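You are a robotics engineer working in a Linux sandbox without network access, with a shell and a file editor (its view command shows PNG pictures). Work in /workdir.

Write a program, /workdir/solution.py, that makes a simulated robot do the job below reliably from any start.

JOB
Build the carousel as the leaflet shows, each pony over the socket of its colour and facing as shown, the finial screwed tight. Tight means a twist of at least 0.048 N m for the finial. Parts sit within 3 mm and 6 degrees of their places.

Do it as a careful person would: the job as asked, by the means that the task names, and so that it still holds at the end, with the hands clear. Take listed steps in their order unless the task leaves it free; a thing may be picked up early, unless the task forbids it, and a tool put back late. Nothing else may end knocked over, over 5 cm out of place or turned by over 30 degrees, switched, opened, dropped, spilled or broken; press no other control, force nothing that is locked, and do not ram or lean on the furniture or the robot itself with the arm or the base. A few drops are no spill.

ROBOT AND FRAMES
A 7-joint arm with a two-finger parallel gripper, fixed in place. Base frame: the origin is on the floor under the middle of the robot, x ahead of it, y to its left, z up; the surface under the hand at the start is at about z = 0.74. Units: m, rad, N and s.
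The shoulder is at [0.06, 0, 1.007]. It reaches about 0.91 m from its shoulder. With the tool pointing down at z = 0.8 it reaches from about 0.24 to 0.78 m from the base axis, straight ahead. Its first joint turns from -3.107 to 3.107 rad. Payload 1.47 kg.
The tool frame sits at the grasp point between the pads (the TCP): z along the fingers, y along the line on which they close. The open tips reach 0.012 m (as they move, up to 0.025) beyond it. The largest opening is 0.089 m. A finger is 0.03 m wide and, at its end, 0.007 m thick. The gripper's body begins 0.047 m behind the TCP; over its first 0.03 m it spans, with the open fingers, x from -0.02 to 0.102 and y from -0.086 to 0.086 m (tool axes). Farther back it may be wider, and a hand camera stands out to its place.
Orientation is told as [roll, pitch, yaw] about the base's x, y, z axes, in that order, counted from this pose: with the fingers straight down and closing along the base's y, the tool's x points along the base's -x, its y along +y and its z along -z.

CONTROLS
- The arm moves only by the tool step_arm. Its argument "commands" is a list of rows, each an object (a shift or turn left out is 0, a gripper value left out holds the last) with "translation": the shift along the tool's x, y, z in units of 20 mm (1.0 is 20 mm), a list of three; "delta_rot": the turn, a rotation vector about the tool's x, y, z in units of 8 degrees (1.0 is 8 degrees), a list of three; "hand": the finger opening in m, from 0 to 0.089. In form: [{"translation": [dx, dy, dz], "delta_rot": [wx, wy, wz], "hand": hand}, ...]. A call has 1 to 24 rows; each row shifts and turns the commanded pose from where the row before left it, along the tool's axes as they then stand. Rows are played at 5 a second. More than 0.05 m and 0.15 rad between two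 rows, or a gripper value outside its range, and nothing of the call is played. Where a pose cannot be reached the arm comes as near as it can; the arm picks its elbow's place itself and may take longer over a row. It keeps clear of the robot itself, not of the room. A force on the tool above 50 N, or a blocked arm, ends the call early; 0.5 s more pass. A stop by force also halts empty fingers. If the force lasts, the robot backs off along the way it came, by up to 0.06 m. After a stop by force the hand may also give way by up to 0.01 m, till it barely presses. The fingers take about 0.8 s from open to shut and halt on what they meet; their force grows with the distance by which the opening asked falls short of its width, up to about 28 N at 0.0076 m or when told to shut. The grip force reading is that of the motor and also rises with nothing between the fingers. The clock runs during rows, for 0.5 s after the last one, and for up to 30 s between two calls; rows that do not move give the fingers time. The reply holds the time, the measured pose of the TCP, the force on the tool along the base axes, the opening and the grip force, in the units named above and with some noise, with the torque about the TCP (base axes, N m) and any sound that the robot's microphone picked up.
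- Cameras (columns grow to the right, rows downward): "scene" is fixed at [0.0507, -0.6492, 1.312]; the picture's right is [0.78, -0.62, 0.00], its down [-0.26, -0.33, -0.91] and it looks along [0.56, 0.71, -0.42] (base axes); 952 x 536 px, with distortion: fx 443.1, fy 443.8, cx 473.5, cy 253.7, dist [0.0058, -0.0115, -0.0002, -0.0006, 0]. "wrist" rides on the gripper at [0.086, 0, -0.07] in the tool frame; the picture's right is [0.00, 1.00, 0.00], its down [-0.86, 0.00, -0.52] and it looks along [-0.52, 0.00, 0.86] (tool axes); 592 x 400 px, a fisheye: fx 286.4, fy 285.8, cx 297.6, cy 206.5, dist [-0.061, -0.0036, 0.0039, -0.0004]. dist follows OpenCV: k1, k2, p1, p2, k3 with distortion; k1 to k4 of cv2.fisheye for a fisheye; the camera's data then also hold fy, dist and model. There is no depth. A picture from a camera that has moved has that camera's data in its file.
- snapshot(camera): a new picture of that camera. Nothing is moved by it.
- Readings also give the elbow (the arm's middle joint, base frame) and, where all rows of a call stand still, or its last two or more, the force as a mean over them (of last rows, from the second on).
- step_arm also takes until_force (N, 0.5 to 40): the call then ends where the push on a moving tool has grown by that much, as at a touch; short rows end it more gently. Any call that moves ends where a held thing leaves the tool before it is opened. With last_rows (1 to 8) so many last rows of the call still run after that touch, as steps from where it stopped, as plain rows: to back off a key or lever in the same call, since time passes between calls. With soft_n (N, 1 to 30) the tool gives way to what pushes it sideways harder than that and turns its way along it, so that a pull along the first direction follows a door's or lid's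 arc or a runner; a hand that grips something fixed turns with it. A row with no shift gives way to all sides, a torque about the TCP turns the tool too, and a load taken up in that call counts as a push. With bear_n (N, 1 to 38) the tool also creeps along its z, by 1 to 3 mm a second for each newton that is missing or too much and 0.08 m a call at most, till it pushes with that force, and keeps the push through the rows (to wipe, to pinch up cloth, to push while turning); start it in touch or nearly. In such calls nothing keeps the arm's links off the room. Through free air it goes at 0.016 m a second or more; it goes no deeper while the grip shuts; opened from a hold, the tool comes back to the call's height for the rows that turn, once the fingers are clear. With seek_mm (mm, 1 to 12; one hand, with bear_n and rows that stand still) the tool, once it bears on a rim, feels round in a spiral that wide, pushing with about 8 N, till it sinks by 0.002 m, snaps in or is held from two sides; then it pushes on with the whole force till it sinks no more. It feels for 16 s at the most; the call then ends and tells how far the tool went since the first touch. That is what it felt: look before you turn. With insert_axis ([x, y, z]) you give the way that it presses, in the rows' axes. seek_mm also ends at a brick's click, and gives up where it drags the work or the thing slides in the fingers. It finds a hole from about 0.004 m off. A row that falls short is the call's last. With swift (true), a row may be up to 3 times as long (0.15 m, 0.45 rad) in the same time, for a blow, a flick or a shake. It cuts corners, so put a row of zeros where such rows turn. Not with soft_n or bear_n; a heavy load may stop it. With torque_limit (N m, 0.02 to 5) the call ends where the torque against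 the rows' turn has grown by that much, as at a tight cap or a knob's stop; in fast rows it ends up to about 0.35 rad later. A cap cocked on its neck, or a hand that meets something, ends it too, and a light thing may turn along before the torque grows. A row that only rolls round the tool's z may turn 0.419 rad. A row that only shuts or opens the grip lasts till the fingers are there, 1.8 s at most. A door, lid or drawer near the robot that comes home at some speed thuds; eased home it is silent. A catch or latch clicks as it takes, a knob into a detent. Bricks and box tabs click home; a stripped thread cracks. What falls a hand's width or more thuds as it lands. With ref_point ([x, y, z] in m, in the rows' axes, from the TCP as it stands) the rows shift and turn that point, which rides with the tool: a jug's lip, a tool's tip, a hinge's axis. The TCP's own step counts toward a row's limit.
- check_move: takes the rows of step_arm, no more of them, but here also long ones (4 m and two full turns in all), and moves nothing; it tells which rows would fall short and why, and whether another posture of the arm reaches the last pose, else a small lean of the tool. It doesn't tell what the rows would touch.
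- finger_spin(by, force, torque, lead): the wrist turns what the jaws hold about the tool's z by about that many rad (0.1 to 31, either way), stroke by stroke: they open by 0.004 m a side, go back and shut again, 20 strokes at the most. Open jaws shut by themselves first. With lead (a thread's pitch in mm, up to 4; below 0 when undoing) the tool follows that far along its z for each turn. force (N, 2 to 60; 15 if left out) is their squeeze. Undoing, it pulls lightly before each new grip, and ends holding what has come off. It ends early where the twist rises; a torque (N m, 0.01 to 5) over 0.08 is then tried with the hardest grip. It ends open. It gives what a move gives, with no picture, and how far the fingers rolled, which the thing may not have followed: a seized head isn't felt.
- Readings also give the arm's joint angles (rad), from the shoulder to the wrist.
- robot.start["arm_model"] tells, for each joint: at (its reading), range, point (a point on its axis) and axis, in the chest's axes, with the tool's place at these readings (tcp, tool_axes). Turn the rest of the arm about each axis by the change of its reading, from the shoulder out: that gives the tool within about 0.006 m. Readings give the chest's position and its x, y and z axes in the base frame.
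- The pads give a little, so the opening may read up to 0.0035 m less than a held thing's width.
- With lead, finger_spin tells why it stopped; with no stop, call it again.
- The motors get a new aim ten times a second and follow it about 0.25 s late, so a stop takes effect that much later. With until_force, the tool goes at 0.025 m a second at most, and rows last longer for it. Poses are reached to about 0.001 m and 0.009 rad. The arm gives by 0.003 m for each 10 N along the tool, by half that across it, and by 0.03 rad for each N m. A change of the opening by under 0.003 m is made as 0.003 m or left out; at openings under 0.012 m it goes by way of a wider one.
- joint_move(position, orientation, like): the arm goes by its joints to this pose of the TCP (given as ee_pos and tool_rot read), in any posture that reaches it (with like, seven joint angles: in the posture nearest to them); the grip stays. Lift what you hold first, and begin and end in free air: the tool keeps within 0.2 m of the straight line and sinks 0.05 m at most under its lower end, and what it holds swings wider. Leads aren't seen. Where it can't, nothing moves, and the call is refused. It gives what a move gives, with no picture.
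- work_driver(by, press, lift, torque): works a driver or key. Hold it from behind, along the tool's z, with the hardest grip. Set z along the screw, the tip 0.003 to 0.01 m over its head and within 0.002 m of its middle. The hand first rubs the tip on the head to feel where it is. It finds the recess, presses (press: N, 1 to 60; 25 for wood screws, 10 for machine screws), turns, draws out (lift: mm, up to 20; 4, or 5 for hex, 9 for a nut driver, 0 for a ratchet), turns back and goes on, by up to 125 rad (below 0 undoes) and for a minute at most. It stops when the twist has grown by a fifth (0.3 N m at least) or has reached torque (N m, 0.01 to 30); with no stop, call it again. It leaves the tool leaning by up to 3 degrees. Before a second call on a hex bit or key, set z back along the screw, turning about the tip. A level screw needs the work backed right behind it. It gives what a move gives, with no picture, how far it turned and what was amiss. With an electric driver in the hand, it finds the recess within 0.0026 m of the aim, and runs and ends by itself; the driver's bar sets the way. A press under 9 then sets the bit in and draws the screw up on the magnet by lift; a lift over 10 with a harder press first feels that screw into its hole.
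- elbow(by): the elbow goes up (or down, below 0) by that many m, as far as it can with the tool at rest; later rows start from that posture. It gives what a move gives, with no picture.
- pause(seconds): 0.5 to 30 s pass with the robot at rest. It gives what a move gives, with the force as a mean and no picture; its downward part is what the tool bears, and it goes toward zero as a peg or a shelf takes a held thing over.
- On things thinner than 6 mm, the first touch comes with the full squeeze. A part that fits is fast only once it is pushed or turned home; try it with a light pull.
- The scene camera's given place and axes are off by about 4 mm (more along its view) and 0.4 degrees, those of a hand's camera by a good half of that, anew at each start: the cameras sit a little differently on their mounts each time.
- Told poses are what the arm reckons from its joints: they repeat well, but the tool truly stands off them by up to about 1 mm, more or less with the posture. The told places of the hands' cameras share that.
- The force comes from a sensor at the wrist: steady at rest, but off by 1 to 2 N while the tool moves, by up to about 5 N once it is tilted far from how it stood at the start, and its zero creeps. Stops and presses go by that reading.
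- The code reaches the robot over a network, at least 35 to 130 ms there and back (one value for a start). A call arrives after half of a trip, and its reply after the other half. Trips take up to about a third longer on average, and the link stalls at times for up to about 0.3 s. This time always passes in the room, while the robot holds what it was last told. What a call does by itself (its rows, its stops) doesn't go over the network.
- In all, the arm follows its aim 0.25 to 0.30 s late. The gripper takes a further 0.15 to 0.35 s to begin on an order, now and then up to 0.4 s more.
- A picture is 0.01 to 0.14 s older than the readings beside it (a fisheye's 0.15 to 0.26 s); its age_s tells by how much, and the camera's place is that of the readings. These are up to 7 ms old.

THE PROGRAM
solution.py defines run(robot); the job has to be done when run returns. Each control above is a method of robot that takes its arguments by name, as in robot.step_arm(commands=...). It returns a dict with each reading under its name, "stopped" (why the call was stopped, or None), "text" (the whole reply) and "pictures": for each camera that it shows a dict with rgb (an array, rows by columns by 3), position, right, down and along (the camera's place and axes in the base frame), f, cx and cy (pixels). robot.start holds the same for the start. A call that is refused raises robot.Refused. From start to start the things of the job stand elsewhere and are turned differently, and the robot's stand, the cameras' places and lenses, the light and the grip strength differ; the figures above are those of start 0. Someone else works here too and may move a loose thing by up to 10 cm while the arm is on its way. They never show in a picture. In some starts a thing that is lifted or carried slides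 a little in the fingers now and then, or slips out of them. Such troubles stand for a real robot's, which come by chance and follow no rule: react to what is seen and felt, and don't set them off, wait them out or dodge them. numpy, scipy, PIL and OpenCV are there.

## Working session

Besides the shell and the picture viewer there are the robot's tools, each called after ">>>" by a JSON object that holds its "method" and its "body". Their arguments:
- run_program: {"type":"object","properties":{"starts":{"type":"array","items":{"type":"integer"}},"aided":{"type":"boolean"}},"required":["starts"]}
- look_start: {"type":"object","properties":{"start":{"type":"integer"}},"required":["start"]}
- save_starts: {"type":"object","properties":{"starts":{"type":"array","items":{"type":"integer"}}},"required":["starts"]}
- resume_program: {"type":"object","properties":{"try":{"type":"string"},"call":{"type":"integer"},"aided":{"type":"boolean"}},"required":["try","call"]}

Start 0 reads:
clock: 0.0
ee_pos: [0.4542, -0.0897, 0.9964]
tool_rot: [0.0, 0.0, 0.0]
ft_force: [0.0, 0.0, 0.0]
torque: [0.0, 0.0, 0.0]
grip_width: 0.0889
grasp_force: 0.0
joint angles: [-1.745, -0.881, 1.129, 2.142, 0.773, 1.504, 2.262]
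elbow: [0.144, 0.1999, 1.2112]
chest position: [-0.0, 0.0, 1.0069]
chest axes: [[1.0, -0.0002, 0.0], [0.0002, 1.0, 0.0], [0.0, 0.0, 1.0]]
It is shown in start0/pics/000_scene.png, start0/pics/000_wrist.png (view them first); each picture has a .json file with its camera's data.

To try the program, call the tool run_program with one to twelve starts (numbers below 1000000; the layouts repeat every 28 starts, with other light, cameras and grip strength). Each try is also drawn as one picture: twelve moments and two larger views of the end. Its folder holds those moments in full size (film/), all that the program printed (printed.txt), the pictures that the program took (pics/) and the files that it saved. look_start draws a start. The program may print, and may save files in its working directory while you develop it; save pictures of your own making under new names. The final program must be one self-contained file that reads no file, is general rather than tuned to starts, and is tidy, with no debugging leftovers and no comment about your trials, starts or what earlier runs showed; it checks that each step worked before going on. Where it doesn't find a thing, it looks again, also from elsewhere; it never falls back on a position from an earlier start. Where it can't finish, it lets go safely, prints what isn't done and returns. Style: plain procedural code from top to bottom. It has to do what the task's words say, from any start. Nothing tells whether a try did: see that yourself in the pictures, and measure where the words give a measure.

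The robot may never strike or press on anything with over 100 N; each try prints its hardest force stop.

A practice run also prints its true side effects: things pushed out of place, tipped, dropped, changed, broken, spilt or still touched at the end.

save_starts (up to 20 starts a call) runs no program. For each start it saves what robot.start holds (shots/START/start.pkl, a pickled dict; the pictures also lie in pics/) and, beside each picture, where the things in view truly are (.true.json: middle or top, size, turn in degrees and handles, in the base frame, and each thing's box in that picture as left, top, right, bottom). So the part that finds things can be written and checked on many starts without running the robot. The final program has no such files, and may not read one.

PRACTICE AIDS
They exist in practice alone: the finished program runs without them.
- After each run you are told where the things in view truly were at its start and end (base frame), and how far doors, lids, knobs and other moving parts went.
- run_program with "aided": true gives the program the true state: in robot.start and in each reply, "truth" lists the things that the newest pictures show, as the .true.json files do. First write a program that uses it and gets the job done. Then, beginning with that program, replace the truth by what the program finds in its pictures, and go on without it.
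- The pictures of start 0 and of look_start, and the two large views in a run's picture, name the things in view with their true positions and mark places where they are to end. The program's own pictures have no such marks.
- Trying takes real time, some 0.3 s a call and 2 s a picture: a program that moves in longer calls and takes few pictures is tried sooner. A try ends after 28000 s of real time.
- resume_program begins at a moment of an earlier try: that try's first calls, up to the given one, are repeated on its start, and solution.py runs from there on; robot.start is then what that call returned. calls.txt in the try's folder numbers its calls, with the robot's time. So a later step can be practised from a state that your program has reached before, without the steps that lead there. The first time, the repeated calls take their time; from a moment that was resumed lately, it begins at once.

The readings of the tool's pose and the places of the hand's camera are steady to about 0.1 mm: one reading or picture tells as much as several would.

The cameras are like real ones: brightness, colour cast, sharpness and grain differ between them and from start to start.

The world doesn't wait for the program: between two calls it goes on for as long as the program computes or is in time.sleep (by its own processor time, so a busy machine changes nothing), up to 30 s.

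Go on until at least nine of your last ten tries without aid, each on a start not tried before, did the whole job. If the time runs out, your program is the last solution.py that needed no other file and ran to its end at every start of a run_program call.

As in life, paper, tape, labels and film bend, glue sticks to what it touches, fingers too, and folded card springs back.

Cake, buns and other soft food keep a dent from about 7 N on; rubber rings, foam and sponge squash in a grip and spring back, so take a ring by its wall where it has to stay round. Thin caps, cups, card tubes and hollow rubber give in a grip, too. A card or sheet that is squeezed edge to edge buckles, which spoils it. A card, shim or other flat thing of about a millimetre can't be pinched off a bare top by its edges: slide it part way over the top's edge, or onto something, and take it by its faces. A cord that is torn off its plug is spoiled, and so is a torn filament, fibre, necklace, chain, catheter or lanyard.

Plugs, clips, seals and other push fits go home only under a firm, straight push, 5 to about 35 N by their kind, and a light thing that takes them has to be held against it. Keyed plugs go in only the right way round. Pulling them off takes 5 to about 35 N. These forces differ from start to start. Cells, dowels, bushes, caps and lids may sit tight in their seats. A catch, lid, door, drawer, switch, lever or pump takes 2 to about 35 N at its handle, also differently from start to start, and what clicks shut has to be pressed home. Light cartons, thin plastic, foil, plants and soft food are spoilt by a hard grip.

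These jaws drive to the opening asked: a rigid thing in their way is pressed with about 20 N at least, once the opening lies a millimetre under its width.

```bash
cd /workdir; ls -laR . | head -50; cat start0/pics/*.json; nproc; free -g; python3 -c "import cv2, scipy, numpy; print(cv2.__version__, scipy.__version__, numpy.__version__)"; pip list 2>/dev/null
```

```text
.:
total 16
drwxr-xr-x  4 agent agent 4096 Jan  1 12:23 .
drwxr-xr-x 22 root  root  4096 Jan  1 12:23 ..
drwxr-xr-x  2 agent agent 4096 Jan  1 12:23 pics
drwxr-xr-x  3 agent agent 4096 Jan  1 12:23 start0

./pics:
total 8
drwxr-xr-x 2 agent agent 4096 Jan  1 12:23 .
drwxr-xr-x 4 agent agent 4096 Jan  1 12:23 ..

./start0:
total 12
drwxr-xr-x 3 agent agent 4096 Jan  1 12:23 .
drwxr-xr-x 4 agent agent 4096 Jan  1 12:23 ..
drwxr-xr-x 2 agent agent 4096 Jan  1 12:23 pics

./start0/pics:
total 1020
drwxr-xr-x 2 agent agent   4096 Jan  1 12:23 .
drwxr-xr-x 3 agent agent   4096 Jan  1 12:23 ..
-rw-r--r-- 1 agent agent    277 Jan  1  1970 000_scene.json
-rw-r--r-- 1 agent agent 689920 Jan  1  1970 000_scene.png
-rw-r--r-- 1 agent agent    273 Jan  1  1970 000_wrist.json
-rw-r--r-- 1 agent agent 332727 Jan  1  1970 000_wrist.png
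{"position": [0.0507, -0.6492, 1.312], "right": [0.7845, -0.6201, 0.0], "down": [-0.2604, -0.3294, -0.9076], "along": [0.5628, 0.712, -0.4199], "f": 443.1, "cx": 473.5, "cy": 253.7, "fy": 443.8, "dist": [0.0058, -0.0115, -0.0002, -0.0006, 0], "model": "radial", "age_s": 0.107}{"position": [0.3692, -0.0899, 1.0669], "right": [0.0006, 1.0, -0.0003], "down": [0.8563, -0.0003, 0.5166], "along": [0.5166, -0.0006, -0.8563], "f": 286.4, "cx": 297.6, "cy": 206.5, "fy": 285.8, "dist": [-0.061, -0.0036, 0.0039, -0.0004], "model": "fisheye", "age_s": 0.2}2
               total        used        free      shared  buff/cache   available
Mem:               3           0           3           0           0           3
Swap:              0           0           0
4.12.0 1.16.1 2.3.5
```

View /workdir/start0/pics/000_scene.png

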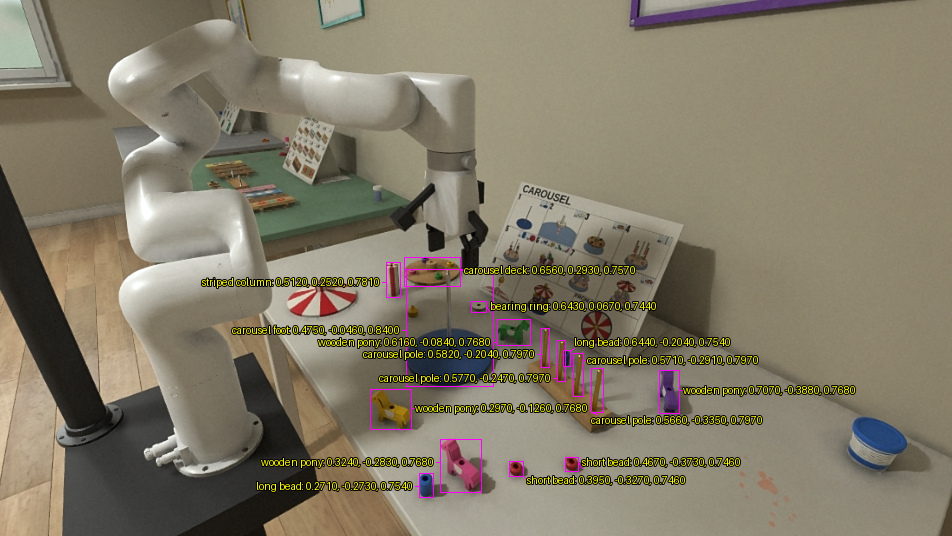

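View /workdir/start0/pics/000_wrist.png

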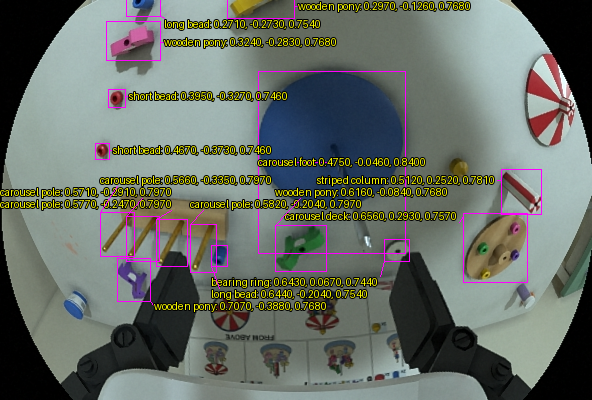

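>>> {"method": "save_starts", "body": {"starts": [0,1,2,3,4,5,6,7,8,9,10,11,12,13]}}

```text
shots/0: start.pkl, pics/000_scene.true.json, pics/000_wrist.true.json
shots/1: start.pkl, pics/000_scene.true.json, pics/000_wrist.true.json
shots/2: start.pkl, pics/000_scene.true.json, pics/000_wrist.true.json
shots/3: start.pkl, pics/000_scene.true.json, pics/000_wrist.true.json
shots/4: start.pkl, pics/000_scene.true.json, pics/000_wrist.true.json
shots/5: start.pkl, pics/000_scene.true.json, pics/000_wrist.true.json
shots/6: start.pkl, pics/000_scene.true.json, pics/000_wrist.true.json
shots/7: start.pkl, pics/000_scene.true.json, pics/000_wrist.true.json
shots/8: start.pkl, pics/000_scene.true.json, pics/000_wrist.true.json
shots/9: start.pkl, pics/000_scene.true.json, pics/000_wrist.true.json
shots/10: start.pkl, pics/000_scene.true.json, pics/000_wrist.true.json
shots/11: start.pkl, pics/000_scene.true.json, pics/000_wrist.true.json
shots/12: start.pkl, pics/000_scene.true.json, pics/000_wrist.true.json
shots/13: start.pkl, pics/000_scene.true.json, pics/000_wrist.true.json
```

>>> {"method": "look_start", "body": {"start": 1}}

```text
clock: 0.0
ee_pos: [0.3524, 0.1224, 0.9855]
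tool_rot: [0.002, 0.0, 0.0]
ft_force: [0.0, 0.0, 0.0]
torque: [0.0, 0.0, 0.0]
grip_width: 0.0888
grasp_force: 0.1
joint angles: [0.967, -0.62, -0.476, 2.478, -0.284, 1.241, -2.477]
elbow: [0.005, -0.1221, 1.2729]
chest position: [0.0002, -0.0001, 1.0069]
chest axes: [[1.0, 0.0004, 0.0], [-0.0004, 1.0, 0.0], [0.0, 0.0, 1.0]]
pictures: runs/002_start1/pics/000_scene.png, runs/002_start1/pics/000_wrist.png
```

```bash
cd /workdir; ls -R shots/0; cat shots/0/pics/000_scene.true.json; echo; cat shots/0/pics/000_wrist.true.json; python3 -c "
import pickle
s=pickle.load(open('shots/0/start.pkl','rb'))
for k,v in s.items():
    if k=='pictures':
        for c,p in v.items():
            print(c,{a:(b if a!='rgb' else b.shape) for a,b in p.items()})
    else: print(k,v)
"
```

```text
shots/0:
pics
start.pkl

shots/0/pics:
000_scene.json
000_scene.png
000_scene.true.json
000_wrist.json
000_wrist.png
000_wrist.true.json
{"time_s": 0.0, "things": [{"name": "carousel foot", "centre": [0.475, -0.046, 0.84], "size": [0.176, 0.176, 0.201], "yaw": 177.0, "tilt": 0, "foot_top_z": [0.74, 0.941], "box": [406, 269, 493, 386]}, {"name": "bearing ring", "centre": [0.643, 0.067, 0.744], "size": [0.038, 0.038, 0.008], "yaw": 26.0, "tilt": 0, "foot_top_z": [0.74, 0.748], "box": [471, 301, 486, 312]}, {"name": "carousel deck", "centre": [0.656, 0.293, 0.757], "size": [0.157, 0.157, 0.034], "yaw": 166.0, "tilt": 0, "foot_top_z": [0.74, 0.774], "box": [404, 257, 460, 286]}, {"name": "carousel pole", "centre": [0.582, -0.204, 0.797], "size": [0.008, 0.008, 0.104], "yaw": -97.0, "tilt": 0, "foot_top_z": [0.745, 0.849], "box": [541, 328, 549, 367]}, {"name": "short bead", "centre": [0.467, -0.373, 0.746], "size": [0.019, 0.019, 0.012], "yaw": 71.0, "tilt": 0, "foot_top_z": [0.74, 0.752], "box": [565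, 457, 578, 471]}, {"name": "wooden pony", "centre": [0.324, -0.283, 0.768], "size": [0.068, 0.016, 0.056], "yaw": 97.0, "tilt": 0, "foot_top_z": [0.74, 0.796], "box": [440, 439, 481, 492]}, {"name": "carousel pole", "centre": [0.577, -0.247, 0.797], "size": [0.008, 0.008, 0.104], "yaw": -97.0, "tilt": 0, "foot_top_z": [0.745, 0.849], "box": [557, 340, 565, 381]}, {"name": "long bead", "centre": [0.644, -0.204, 0.754], "size": [0.019, 0.019, 0.028], "yaw": -9.0, "tilt": 0, "foot_top_z": [0.74, 0.768], "box": [563, 350, 570, 366]}, {"name": "wooden pony", "centre": [0.616, -0.084, 0.768], "size": [0.068, 0.016, 0.056], "yaw": -61.0, "tilt": 0, "foot_top_z": [0.74, 0.796], "box": [497, 319, 530, 345]}, {"name": "carousel pole", "centre": [0.571, -0.291, 0.797], "size": [0.008, 0.008, 0.104], "yaw": -97.0, "tilt": 0, "foot_top_z": [0.745, 0.849], "box": [573, 353, 583, 396]}, {"name": "short bead", "centre": [0.395, -0.327, 0.746], "size": [0.019, 0.019, 0.012], "yaw": 172.0, "tilt": 0, "foot_top_z": [0.74, 0.752], "box": [509, 461, 523, 476]}, {"name": "wooden pony", "centre": [0.297, -0.126, 0.768], "size": [0.068, 0.016, 0.056], "yaw": 118.0, "tilt": 0, "foot_top_z": [0.74, 0.796], "box": [370, 389, 411, 429]}, {"name": "carousel pole", "centre": [0.566, -0.335, 0.797], "size": [0.008, 0.008, 0.104], "yaw": -97.0, "tilt": 0, "foot_top_z": [0.745, 0.849], "box": [591, 368, 603, 412]}, {"name": "long bead", "centre": [0.271, -0.273, 0.754], "size": [0.019, 0.019, 0.028], "yaw": -180.0, "tilt": 0, "foot_top_z": [0.74, 0.768], "box": [419, 473, 433, 497]}, {"name": "wooden pony", "centre": [0.707, -0.388, 0.768], "size": [0.068, 0.016, 0.056], "yaw": 44.0, "tilt": 0, "foot_top_z": [0.74, 0.796], "box": [659, 370, 679, 413]}, {"name": "striped column", "centre": [0.512, 0.252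, 0.781], "size": [0.031, 0.031, 0.083], "yaw": -144.0, "tilt": 0, "foot_top_z": [0.74, 0.823], "box": [386, 262, 400, 297]}]}
{"time_s": 0.0, "things": [{"name": "carousel foot", "centre": [0.475, -0.046, 0.84], "size": [0.176, 0.176, 0.201], "yaw": 177.0, "tilt": 0, "foot_top_z": [0.74, 0.941], "box": [258, 71, 405, 253]}, {"name": "bearing ring", "centre": [0.643, 0.067, 0.744], "size": [0.038, 0.038, 0.008], "yaw": 26.0, "tilt": 0, "foot_top_z": [0.74, 0.748], "box": [384, 239, 409, 261]}, {"name": "carousel deck", "centre": [0.656, 0.293, 0.757], "size": [0.157, 0.157, 0.034], "yaw": 166.0, "tilt": 0, "foot_top_z": [0.74, 0.774], "box": [463, 213, 527, 282]}, {"name": "carousel pole", "centre": [0.582, -0.204, 0.797], "size": [0.008, 0.008, 0.104], "yaw": -97.0, "tilt": 0, "foot_top_z": [0.745, 0.849], "box": [190, 224, 216, 272]}, {"name": "short bead", "centre": [0.467, -0.373, 0.746], "size": [0.019, 0.019, 0.012], "yaw": 71.0, "tilt": 0, "foot_top_z": [0.74, 0.752], "box": [95, 143, 109, 159]}, {"name": "wooden pony", "centre": [0.324, -0.283, 0.768], "size": [0.068, 0.016, 0.056], "yaw": 97.0, "tilt": 0, "foot_top_z": [0.74, 0.796], "box": [106, 21, 160, 60]}, {"name": "carousel pole", "centre": [0.577, -0.247, 0.797], "size": [0.008, 0.008, 0.104], "yaw": -97.0, "tilt": 0, "foot_top_z": [0.745, 0.849], "box": [156, 219, 187, 266]}, {"name": "long bead", "centre": [0.644, -0.204, 0.754], "size": [0.019, 0.019, 0.028], "yaw": -9.0, "tilt": 0, "foot_top_z": [0.74, 0.768], "box": [211, 245, 227, 266]}, {"name": "wooden pony", "centre": [0.616, -0.084, 0.768], "size": [0.068, 0.016, 0.056], "yaw": -61.0, "tilt": 0, "foot_top_z": [0.74, 0.796], "box": [275, 225, 326, 271]}, {"name": "carousel pole", "centre": [0.571, -0.291, 0.797], "size": [0.008, 0.008, 0.104], "yaw":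 -97.0, "tilt": 0, "foot_top_z": [0.745, 0.849], "box": [126, 216, 159, 261]}, {"name": "short bead", "centre": [0.395, -0.327, 0.746], "size": [0.019, 0.019, 0.012], "yaw": 172.0, "tilt": 0, "foot_top_z": [0.74, 0.752], "box": [108, 89, 125, 107]}, {"name": "wooden pony", "centre": [0.297, -0.126, 0.768], "size": [0.068, 0.016, 0.056], "yaw": 118.0, "tilt": 0, "foot_top_z": [0.74, 0.796], "box": [227, -27, 294, 18]}, {"name": "carousel pole", "centre": [0.566, -0.335, 0.797], "size": [0.008, 0.008, 0.104], "yaw": -97.0, "tilt": 0, "foot_top_z": [0.745, 0.849], "box": [100, 212, 134, 256]}, {"name": "long bead", "centre": [0.271, -0.273, 0.754], "size": [0.019, 0.019, 0.028], "yaw": -180.0, "tilt": 0, "foot_top_z": [0.74, 0.768], "box": [126, -12, 160, 16]}, {"name": "wooden pony", "centre": [0.707, -0.388, 0.768], "size": [0.068, 0.016, 0.056], "yaw": 44.0, "tilt": 0, "foot_top_z": [0.74, 0.796], "box": [117, 258, 150, 301]}, {"name": "striped column", "centre": [0.512, 0.252, 0.781], "size": [0.031, 0.031, 0.083], "yaw": -144.0, "tilt": 0, "foot_top_z": [0.74, 0.823], "box": [501, 169, 541, 214]}]}stopped None
text clock: 0.0
ee_pos: [0.4542, -0.0897, 0.9964]
tool_rot: [0.0, 0.0, 0.0]
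ft_force: [0.0, 0.0, 0.0]
torque: [0.0, 0.0, 0.0]
grip_width: 0.0889
grasp_force: 0.0
joint angles: [-1.745, -0.881, 1.129, 2.142, 0.773, 1.504, 2.262]
elbow: [0.144, 0.1999, 1.2112]
chest position: [-0.0, 0.0, 1.0069]
chest axes: [[1.0, -0.0002, 0.0], [0.0002, 1.0, 0.0], [0.0, 0.0, 1.0]]
clock 0.0
ee_pos [0.4542, -0.0897, 0.9964]
tool_rot [0.0, 0.0, 0.0]
ft_force [0.0, 0.0, 0.0]
torque [0.0, 0.0, 0.0]
grip_width 0.0889
grasp_force 0.0
joint angles [-1.745, -0.881, 1.129, 2.142, 0.773, 1.504, 2.262]
elbow [0.144, 0.1999, 1.2112]
chest position [-0.0, 0.0, 1.0069]
chest axes [[1.0, -0.0002, 0.0], [0.0002, 1.0, 0.0], [0.0, 0.0, 1.0]]
scene {'position': array([ 0.0507, -0.6492,  1.312 ]), 'right': array([ 0.7845, -0.6201,  0.    ]), 'down': array([-0.2604, -0.3294, -0.9076]), 'along': array([ 0.5628,  0.712 , -0.4199]), 'f': 443.1, 'cx': 473.5, 'cy': 253.7, 'fy': 443.8, 'dist': array([ 0.0058, -0.0115, -0.0002, -0.0006,  0.    ]), 'model': 'radial', 'age_s': 0.107, 'rgb': (536, 952, 3)}
wrist {'position': array([ 0.3692, -0.0899,  1.0669]), 'right': array([ 6.e-04,  1.e+00, -3.e-04]), 'down': array([ 8.563e-01, -3.000e-04,  5.166e-01]), 'along': array([ 5.166e-01, -6.000e-04, -8.563e-01]), 'f': 286.4, 'cx': 297.6, 'cy': 206.5, 'fy': 285.8, 'dist': array([-0.061 , -0.0036,  0.0039, -0.0004]), 'model': 'fisheye', 'age_s': 0.2, 'rgb': (400, 592, 3)}
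arm_model {'at': [-1.74585, -0.88104, 1.12958, 2.14152, 0.77388, 1.5043, 2.26264], 'range': [[-3.05433, 3.05433], [-2.02458, 2.05949], [-3.05433, 3.05433], [-0.05236, 3.15905], [-3.05433, 3.05433], [-1.65806, 3.10669], [-3.05433, 3.05433]], 'point': [[0.06, 0.0, 0.0], [0.06, 0.0, 0.0], [0.0994, 0.2226, 0.1865], [0.1436, 0.2002, 0.2038], [0.4058, -0.0311, 0.2362], [0.4058, -0.0311, 0.2362], [0.4543, -0.0895, 0.1392]], 'axis': [[0.0, 0.0, 1.0], [0.9847, -0.1741, 0.0], [0.1343, 0.7596, 0.6364], [0.5207, 0.4923, -0.6975], [0.637, -0.768, -0.0666], [0.7697, 0.6384, -0.0002], [-0.0003, 0.0001, -1.0]], 'slides': [False, False, False, False, False, False, False], 'tcp': [0.4543, -0.0895, -0.0106], 'tool_axes': [[-1.0, -0.0006, 0.0003], [-0.0006, 1.0, 0.0001], [-0.0003, 0.0001, -1.0]]}
```

View /workdir/runs/002_start1/pics/000_scene.png

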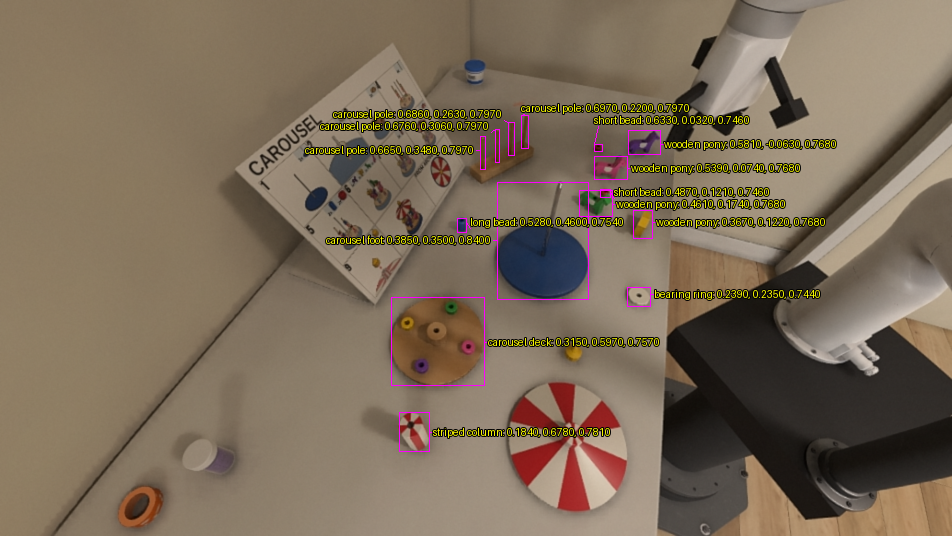

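View /workdir/shots/0/pics/000_scene.png

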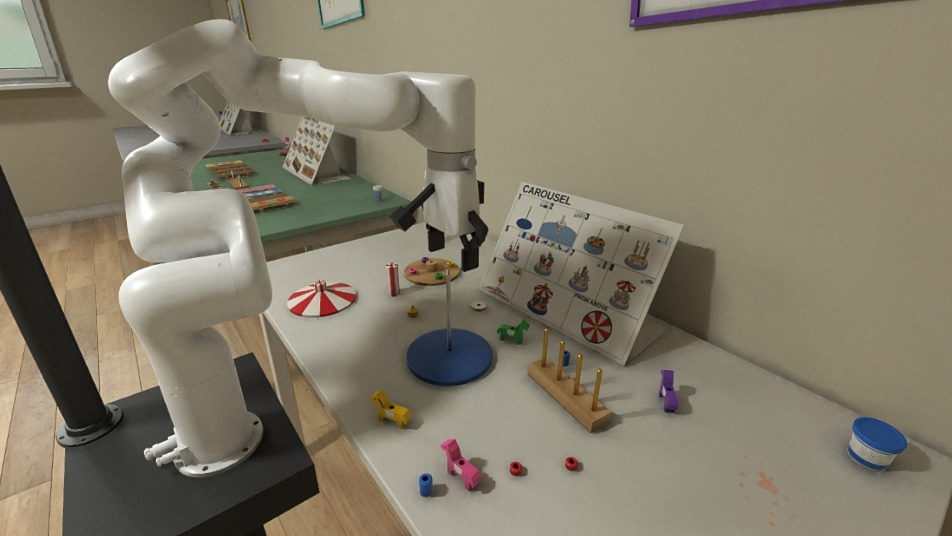

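>>> {"method": "save_starts", "body": {"starts": [14,15,16,17,18,19,20,21,22,23,24,25,26,27]}}

```text
shots/14: start.pkl, pics/000_scene.true.json, pics/000_wrist.true.json
shots/15: start.pkl, pics/000_scene.true.json, pics/000_wrist.true.json
shots/16: start.pkl, pics/000_scene.true.json, pics/000_wrist.true.json
shots/17: start.pkl, pics/000_scene.true.json, pics/000_wrist.true.json
shots/18: start.pkl, pics/000_scene.true.json, pics/000_wrist.true.json
shots/19: start.pkl, pics/000_scene.true.json, pics/000_wrist.true.json
shots/20: start.pkl, pics/000_scene.true.json, pics/000_wrist.true.json
shots/21: start.pkl, pics/000_scene.true.json, pics/000_wrist.true.json
shots/22: start.pkl, pics/000_scene.true.json, pics/000_wrist.true.json
shots/23: start.pkl, pics/000_scene.true.json, pics/000_wrist.true.json
shots/24: start.pkl, pics/000_scene.true.json, pics/000_wrist.true.json
shots/25: start.pkl, pics/000_scene.true.json, pics/000_wrist.true.json
shots/26: start.pkl, pics/000_scene.true.json, pics/000_wrist.true.json
shots/27: start.pkl, pics/000_scene.true.json, pics/000_wrist.true.json
```

```bash
cd /workdir; mkdir -p v; python3 -c "
import cv2, numpy as np
for k,rng in enumerate([range(0,6),range(6,12),range(12,18),range(18,24),range(24,28)]):
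    ims=[]
    for s in rng:
        im=cv2.imread(f'shots/{s}/pics/000_scene.png')
        im=cv2.resize(im,(952,536)); cv2.putText(im,str(s),(10,30),0,1,(0,0,255),2); ims.append(im)
    while len(ims)<6: ims.append(np.zeros_like(ims[0]))
    cv2.imwrite(f'v/m{k}.png',np.vstack([np.hstack(ims[i:i+2]) for i in (0,2,4)]))
"
```

```text
(no output)
```

View /workdir/v/m0.png

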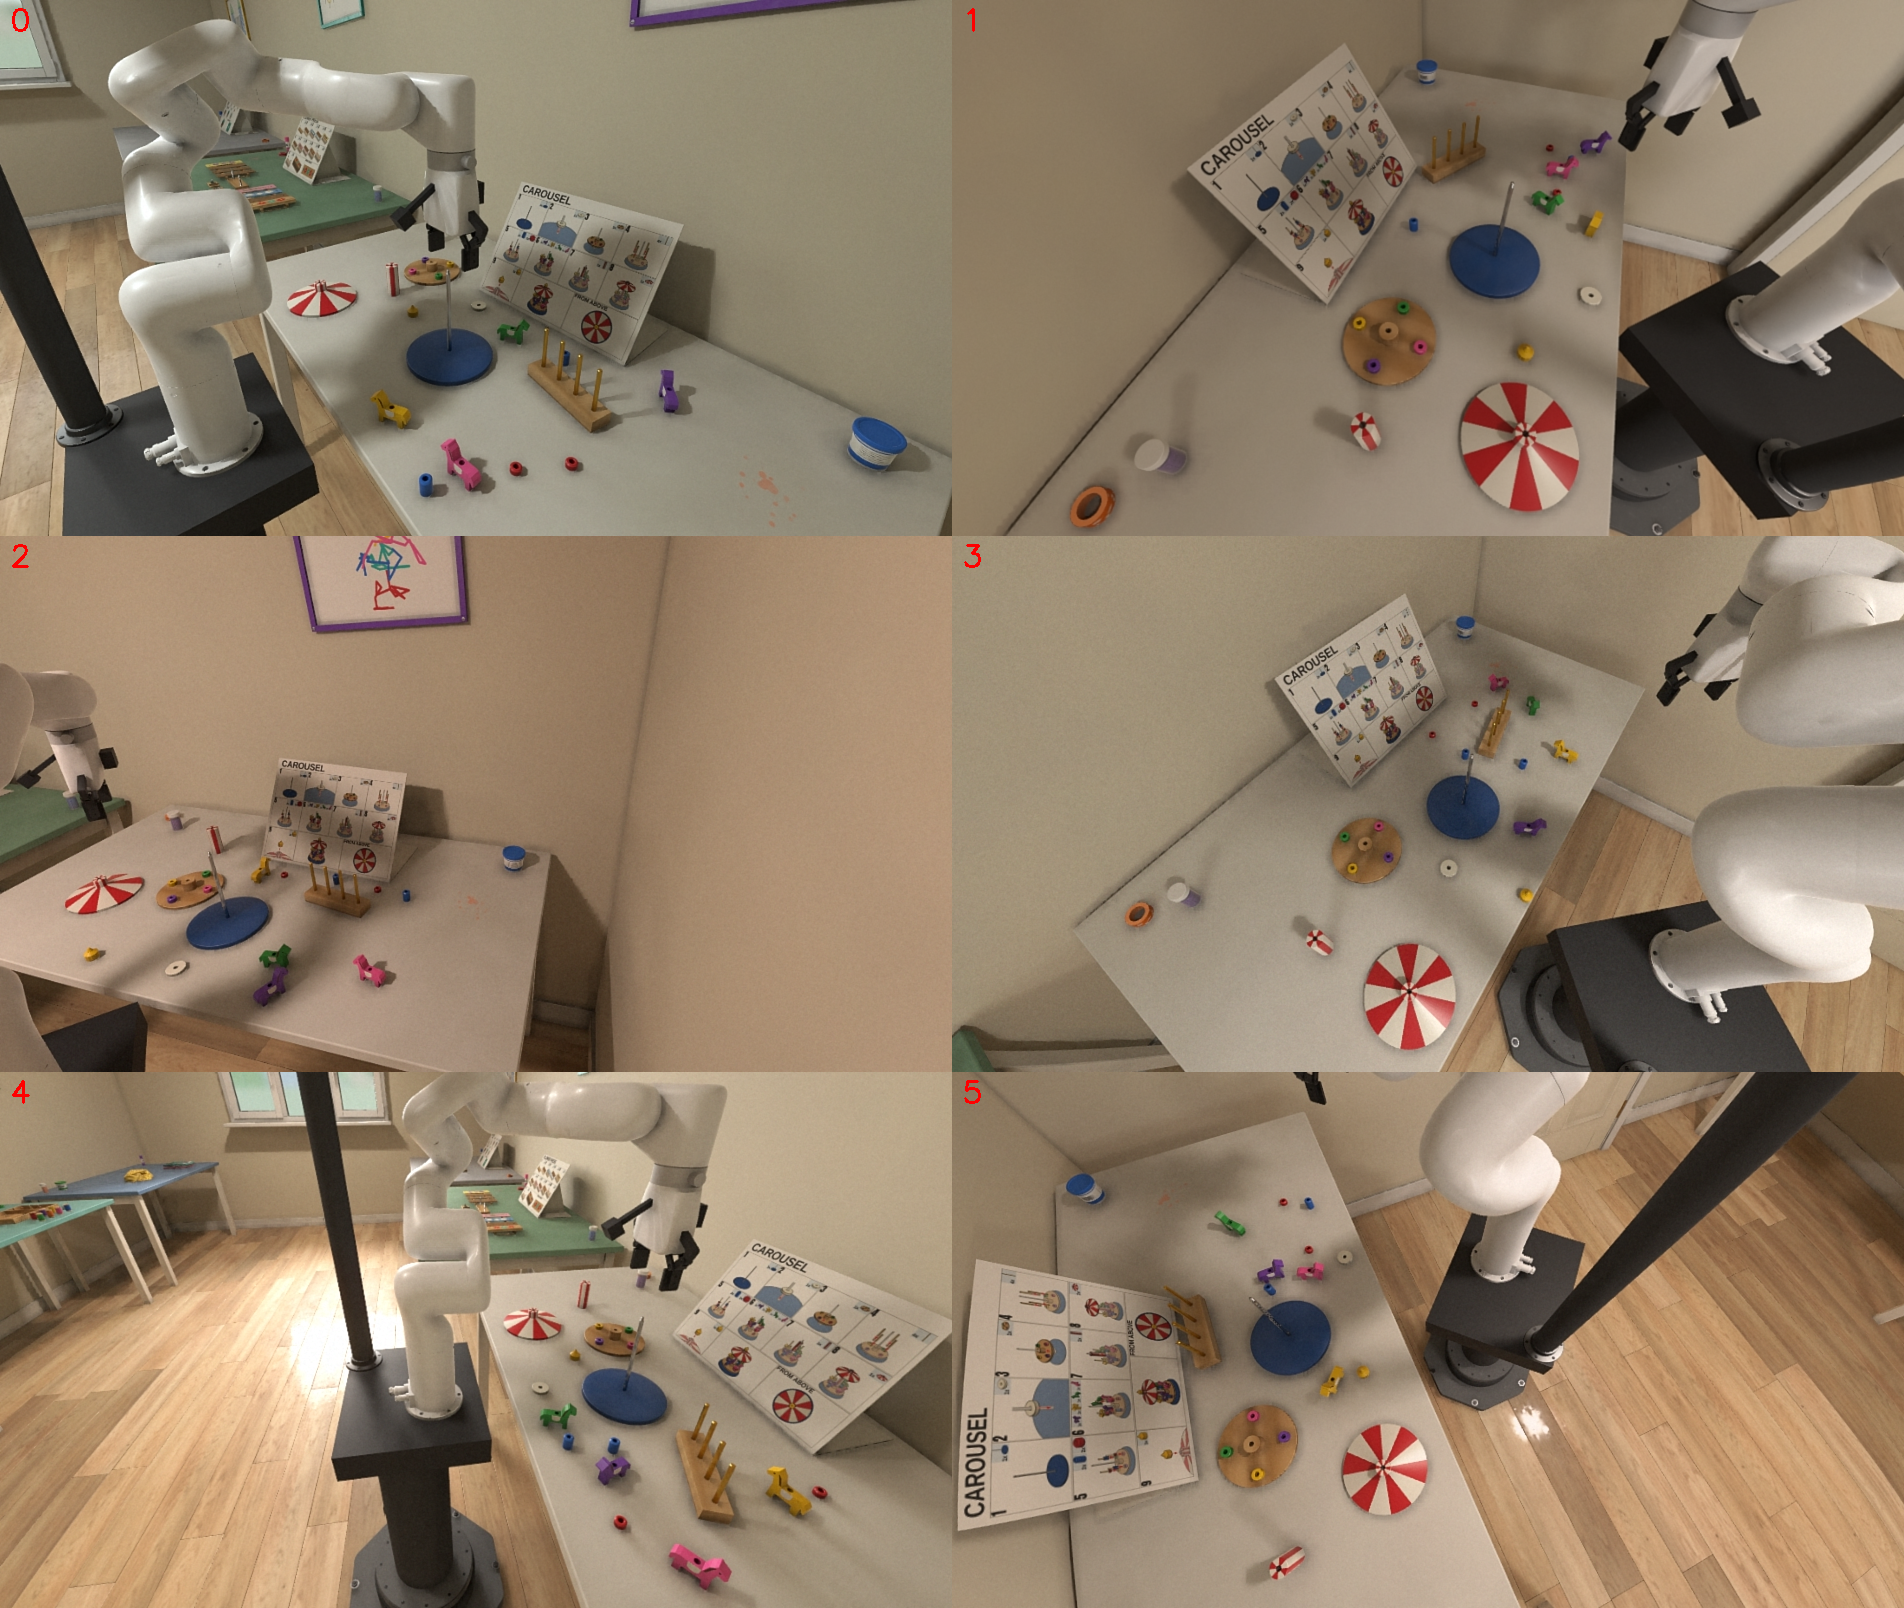

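View /workdir/v/m1.png

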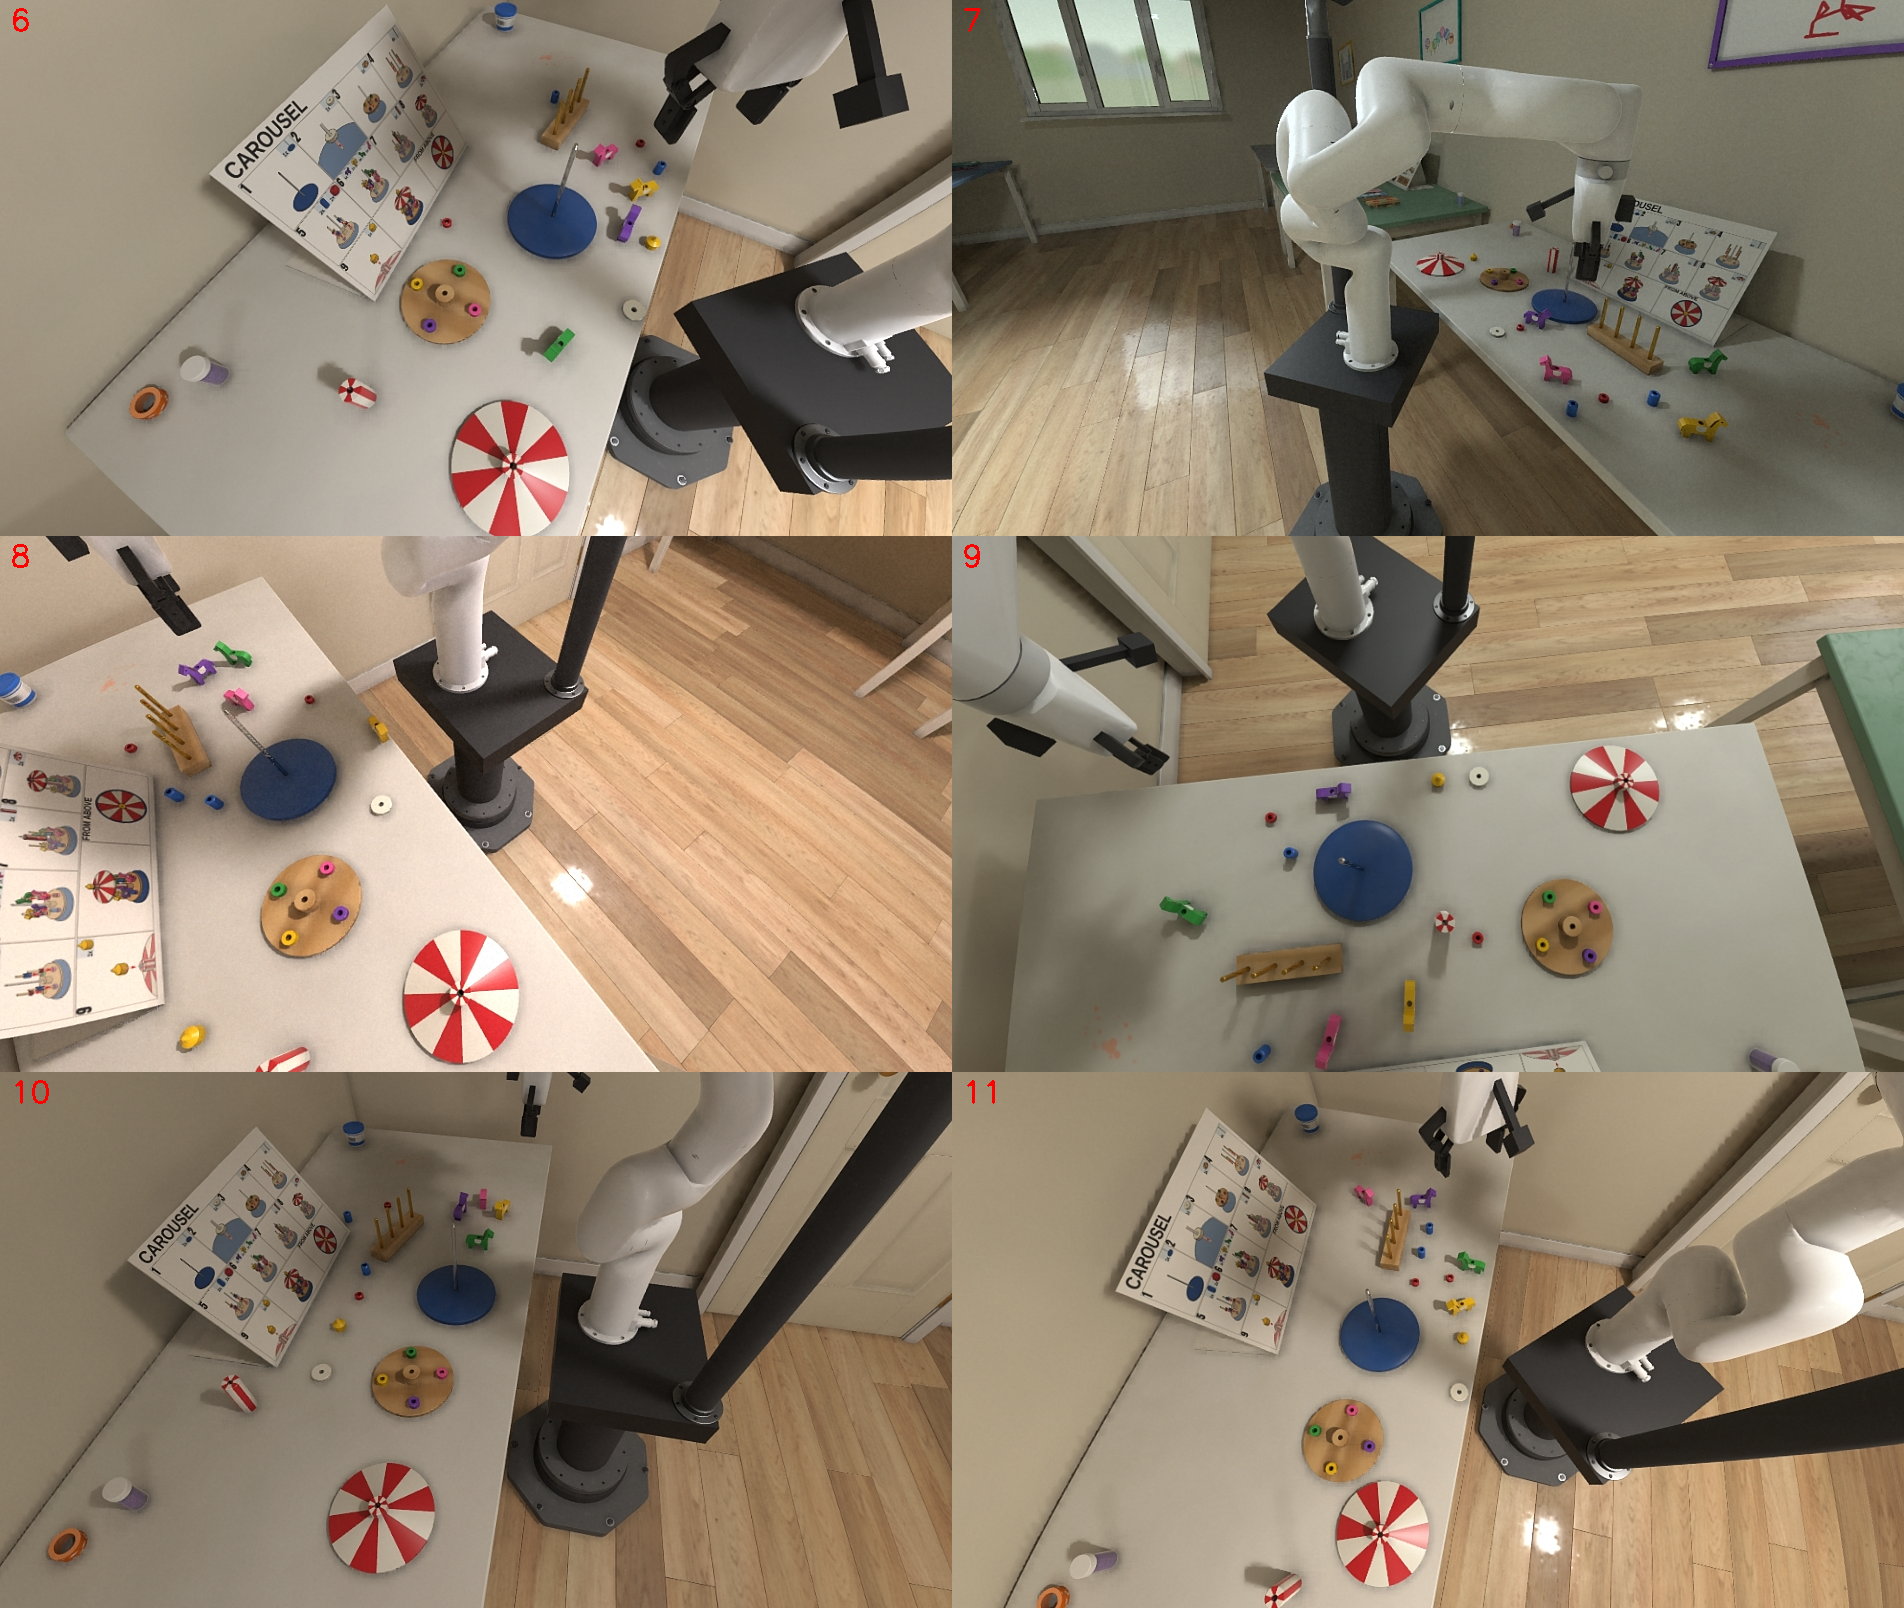

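```bash
cd /workdir; python3 -c "
import json,pickle,numpy as np
names=set()
for s in range(28):
    T={}
    for c in ('scene','wrist'):
        for t in json.load(open(f'shots/{s}/pics/000_{c}.true.json'))['things']:
            T[(t['name'],tuple(t['centre']))]=t
            names.add((t['name'],tuple(t['size']),tuple(t['foot_top_z']),t['tilt']))
    st=pickle.load(open(f'shots/{s}/start.pkl','rb'))
    def f(n): return ' '.join('(%.2f,%.0f)'%(np.hypot(k[1][0]-.06,k[1][1]),np.degrees(np.arctan2(k[1][1],k[1][0]-.06))) for k in T if n in k[0])
    print(s,np.round(st['ee_pos'],2),len(T),'foot',f('foot'),'deck',f('deck'),'col',f('column'),'ring',f('ring'),'pony',f('pony'),'bead',f('bead'),'pole',f('pole').split(' ')[0], 'cam',np.round(st['pictures']['scene']['position'],2), st['pictures']['scene']['rgb'].shape, st['pictures']['wrist']['f'])
for n in sorted(names): print(n)
"
```

```text
0 [ 0.45 -0.09  1.  ] 16 foot (0.42,-6) deck (0.66,26) col (0.52,29) ring (0.59,7) pony (0.39,-47) (0.56,-9) (0.27,-28) (0.75,-31) bead (0.55,-43) (0.62,-19) (0.47,-44) (0.35,-52) pole (0.56,-21) cam [ 0.05 -0.65  1.31] (536, 952, 3) 286.4
1 [0.35 0.12 0.99] 16 foot (0.48,47) deck (0.65,67) col (0.69,80) ring (0.30,53) pony (0.48,9) (0.44,23) (0.33,22) (0.52,-7) bead (0.44,16) (0.66,45) (0.57,3) (0.50,3) pole (0.70,30) cam [0.05 0.65 1.31] (536, 952, 3) 286.4
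2 [0.16 0.51 1.04] 16 foot (0.46,53) deck (0.60,70) col (0.79,69) ring (0.32,58) pony (0.51,4) (0.39,26) (0.65,55) (0.35,16) bead (0.66,50) (0.67,36) (0.69,26) (0.71,19) pole (0.60,37) cam [ 0.4  -0.65  1.47] (536, 952, 3) 286.4
3 [ 0.46 -0.05  1.05] 16 foot (0.53,39) deck (0.66,60) col (0.68,78) ring (0.48,57) pony (0.82,9) (0.70,5) (0.52,4) (0.38,33) bead (0.78,16) (0.63,28) (0.74,30) (0.53,17) pole (0.61,22) cam [0.05 0.5  1.47] (536, 952, 3) 286.4
4 [ 0.46 -0.07  1.04] 16 foot (0.41,-7) deck (0.52,18) col (0.61,37) ring (0.24,-0) pony (0.53,-51) (0.26,-25) (0.64,-31) (0.38,-40) bead (0.42,-51) (0.29,-35) (0.70,-28) (0.37,-31) pole (0.51,-24) cam [ 0.05 -0.65  1.31] (536, 952, 3) 286.4
5 [ 0.46 -0.05  1.05] 16 foot (0.52,44) deck (0.67,62) col (0.74,78) ring (0.37,20) pony (0.45,27) (0.67,14) (0.48,61) (0.54,26) bead (0.58,4) (0.55,31) (0.47,18) (0.51,2) pole (0.70,43) cam [0.05 0.5  1.47] (536, 952, 3) 286.4
6 [0.26 0.34 1.08] 16 foot (0.51,49) deck (0.67,70) col (0.79,82) ring (0.34,70) pony (0.50,25) (0.49,79) (0.39,29) (0.37,44) bead (0.48,13) (0.40,16) (0.70,57) (0.71,19) pole (0.61,29) cam [0.05 0.65 1.31] (536, 952, 3) 286.4
7 [0.48 0.01 1.03] 16 foot (0.56,40) deck (0.53,62) col (0.71,56) ring (0.32,33) pony (0.41,6) (0.74,13) (0.65,-3) (0.43,34) bead (0.50,1) (0.59,3) (0.38,33) (0.44,-6) pole (0.57,25) cam [ 0.4  -0.65  1.31] (536, 952, 3) 286.4
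8 [ 0.46 -0.07  1.04] 16 foot (0.43,3) deck (0.56,28) col (0.74,36) ring (0.36,30) pony (0.48,-26) (0.52,-41) (0.24,10) (0.58,-36) bead (0.70,-20) (0.61,-6) (0.34,-23) (0.56,-1) pole (0.57,-12) cam [0.4  0.5  1.31] (536, 952, 3) 286.4
9 [0.49 0.09 1.  ] 16 foot (0.54,45) deck (0.75,72) col (0.65,57) ring (0.45,76) pony (0.80,40) (0.65,17) (0.76,50) (0.40,40) bead (0.45,24) (0.82,33) (0.70,61) (0.51,31) pole (0.68,40) cam [0.4  0.5  1.47] (536, 952, 3) 286.4
10 [ 0.28 -0.3   1.01] 16 foot (0.33,-3) deck (0.43,31) col (0.73,27) ring (0.59,23) pony (0.48,-47) (0.36,-31) (0.42,-49) (0.49,-38) bead (0.65,-27) (0.55,-5) (0.54,3) (0.70,-19) pole (0.55,-12) cam [0.22 0.65 1.47] (536, 952, 3) 286.4
11 [0.41 0.2  1.08] 16 foot (0.52,55) deck (0.61,77) col (0.78,92) ring (0.36,75) pony (0.71,22) (0.37,25) (0.35,44) (0.58,15) bead (0.47,38) (0.49,29) (0.40,33) (0.51,21) pole (0.54,35) cam [0.05 0.5  1.47] (536, 952, 3) 286.4
12 [0.36 0.09 1.09] 16 foot (0.46,13) deck (0.59,30) col (0.81,33) ring (0.40,39) pony (0.61,15) (0.36,-33) (0.30,-5) (0.43,-23) bead (0.60,-3) (0.47,-44) (0.34,29) (0.54,-20) pole (0.57,-8) cam [0.05 0.65 1.31] (536, 952, 3) 286.4
13 [ 0.49 -0.03  0.99] 16 foot (0.57,8) deck (0.61,31) col (0.82,39) ring (0.37,1) pony (0.58,-21) (0.45,-26) (0.42,24) (0.80,-11) bead (0.45,-12) (0.40,11) (0.70,4) (0.75,-22) pole (0.62,-6) cam [0.22 0.65 1.47] (536, 952, 3) 286.4
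14 [ 0.52 -0.03  1.03] 16 foot (0.49,38) deck (0.56,63) col (0.70,58) ring (0.37,25) pony (0.42,13) (0.73,9) (0.68,51) (0.55,18) bead (0.64,1) (0.62,36) (0.69,36) (0.50,16) pole (0.61,26) cam [0.4  0.5  1.47] (536, 952, 3) 286.4
15 [ 0.45 -0.1   1.02] 16 foot (0.50,6) deck (0.60,27) col (0.64,37) ring (0.70,15) pony (0.38,-21) (0.47,-22) (0.69,1) (0.71,-16) bead (0.69,6) (0.37,26) (0.64,3) (0.70,-27) pole (0.60,-7) cam [0.05 0.65 1.47] (536, 952, 3) 286.4
16 [0.48 0.07 1.05] 16 foot (0.51,58) deck (0.59,81) col (0.77,81) ring (0.44,95) pony (0.49,14) (0.37,82) (0.39,26) (0.35,10) bead (0.61,29) (0.68,54) (0.64,57) (0.66,65) pole (0.49,42) cam [0.4  0.5  1.47] (536, 952, 3) 286.4
17 [0.37 0.01 1.08] 16 foot (0.46,10) deck (0.60,34) col (0.70,19) ring (0.27,8) pony (0.35,-21) (0.52,-37) (0.64,13) (0.68,-16) bead (0.40,-12) (0.47,-19) (0.32,35) (0.59,-29) pole (0.64,4) cam [ 0.22 -0.65  1.47] (536, 952, 3) 286.4
18 [0.18 0.32 1.09] 16 foot (0.51,42) deck (0.54,65) col (0.76,57) ring (0.40,69) pony (0.70,11) (0.55,13) (0.47,-3) (0.48,20) bead (0.39,20) (0.67,47) (0.56,2) (0.52,26) pole (0.67,30) cam [ 0.22 -0.5   1.31] (536, 952, 3) 286.4
19 [0.36 0.36 1.09] 16 foot (0.52,48) deck (0.74,66) col (0.76,83) ring (0.52,70) pony (0.58,20) (0.52,13) (0.37,39) (0.43,17) bead (0.42,29) (0.71,43) (0.56,33) (0.48,31) pole (0.68,33) cam [ 0.4  -0.5   1.47] (536, 952, 3) 286.4
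20 [ 0.33 -0.31  1.02] 16 foot (0.45,-1) deck (0.52,24) col (0.72,26) ring (0.30,14) pony (0.45,-36) (0.69,-19) (0.47,-22) (0.29,-19) bead (0.56,-29) (0.66,7) (0.64,-7) (0.73,-30) pole (0.58,-14) cam [0.4  0.5  1.47] (536, 952, 3) 286.4
21 [0.46 0.04 0.99] 16 foot (0.41,44) deck (0.63,65) col (0.51,81) ring (0.53,93) pony (0.68,10) (0.41,10) (0.62,21) (0.50,19) bead (0.57,36) (0.60,41) (0.49,27) (0.64,39) pole (0.68,33) cam [0.05 0.5  1.31] (536, 952, 3) 286.4
22 [ 0.38 -0.01  1.05] 16 foot (0.36,11) deck (0.63,30) col (0.74,36) ring (0.39,-21) pony (0.49,-12) (0.51,-30) (0.60,14) (0.61,-38) bead (0.41,-39) (0.64,-7) (0.53,-9) (0.49,1) pole (0.60,-12) cam [0.05 0.65 1.31] (536, 952, 3) 286.4
23 [ 0.5  -0.19  0.98] 16 foot (0.43,15) deck (0.53,39) col (0.67,27) ring (0.28,39) pony (0.42,-6) (0.35,-23) (0.43,-32) (0.27,16) bead (0.68,-16) (0.48,-14) (0.32,-8) (0.33,24) pole (0.53,-7) cam [0.22 0.65 1.47] (536, 952, 3) 286.4
24 [0.28 0.33 1.08] 16 foot (0.45,11) deck (0.56,35) col (0.74,42) ring (0.40,34) pony (0.29,11) (0.29,40) (0.23,-8) (0.51,-37) bead (0.32,-16) (0.32,-29) (0.35,-47) (0.57,2) pole (0.56,-6) cam [ 0.05 -0.65  1.31] (536, 952, 3) 286.4
25 [ 0.45 -0.1   1.08] 16 foot (0.40,16) deck (0.59,33) col (0.76,31) ring (0.30,38) pony (0.27,-11) (0.40,-31) (0.62,-16) (0.63,-28) bead (0.31,-31) (0.44,-39) (0.59,8) (0.41,-14) pole (0.48,-8) cam [ 0.05 -0.5   1.47] (536, 952, 3) 286.4
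26 [0.29 0.3  1.05] 16 foot (0.53,48) deck (0.67,66) col (0.59,80) ring (0.50,73) pony (0.53,21) (0.38,28) (0.40,64) (0.48,6) bead (0.52,14) (0.39,49) (0.71,47) (0.72,18) pole (0.67,37) cam [0.05 0.65 1.31] (536, 952, 3) 286.4
27 [0.38 0.21 1.07] 16 foot (0.45,6) deck (0.58,31) col (0.75,44) ring (0.33,36) pony (0.49,-15) (0.57,-36) (0.30,8) (0.35,-17) bead (0.32,-11) (0.37,-42) (0.66,2) (0.41,-25) pole (0.57,-15) cam [ 0.22 -0.65  1.47] (536, 952, 3) 286.4
('bearing ring', (0.038, 0.038, 0.008), (0.74, 0.748), 0)
('carousel deck', (0.157, 0.157, 0.034), (0.74, 0.774), 0)
('carousel foot', (0.176, 0.176, 0.201), (0.74, 0.941), 0)
('carousel pole', (0.008, 0.008, 0.104), (0.745, 0.849), 0)
('long bead', (0.019, 0.019, 0.028), (0.74, 0.768), 0)
('short bead', (0.019, 0.019, 0.012), (0.74, 0.752), 0)
('striped column', (0.031, 0.031, 0.083), (0.74, 0.823), 0)
('wooden pony', (0.068, 0.016, 0.056), (0.74, 0.796), 0)
```

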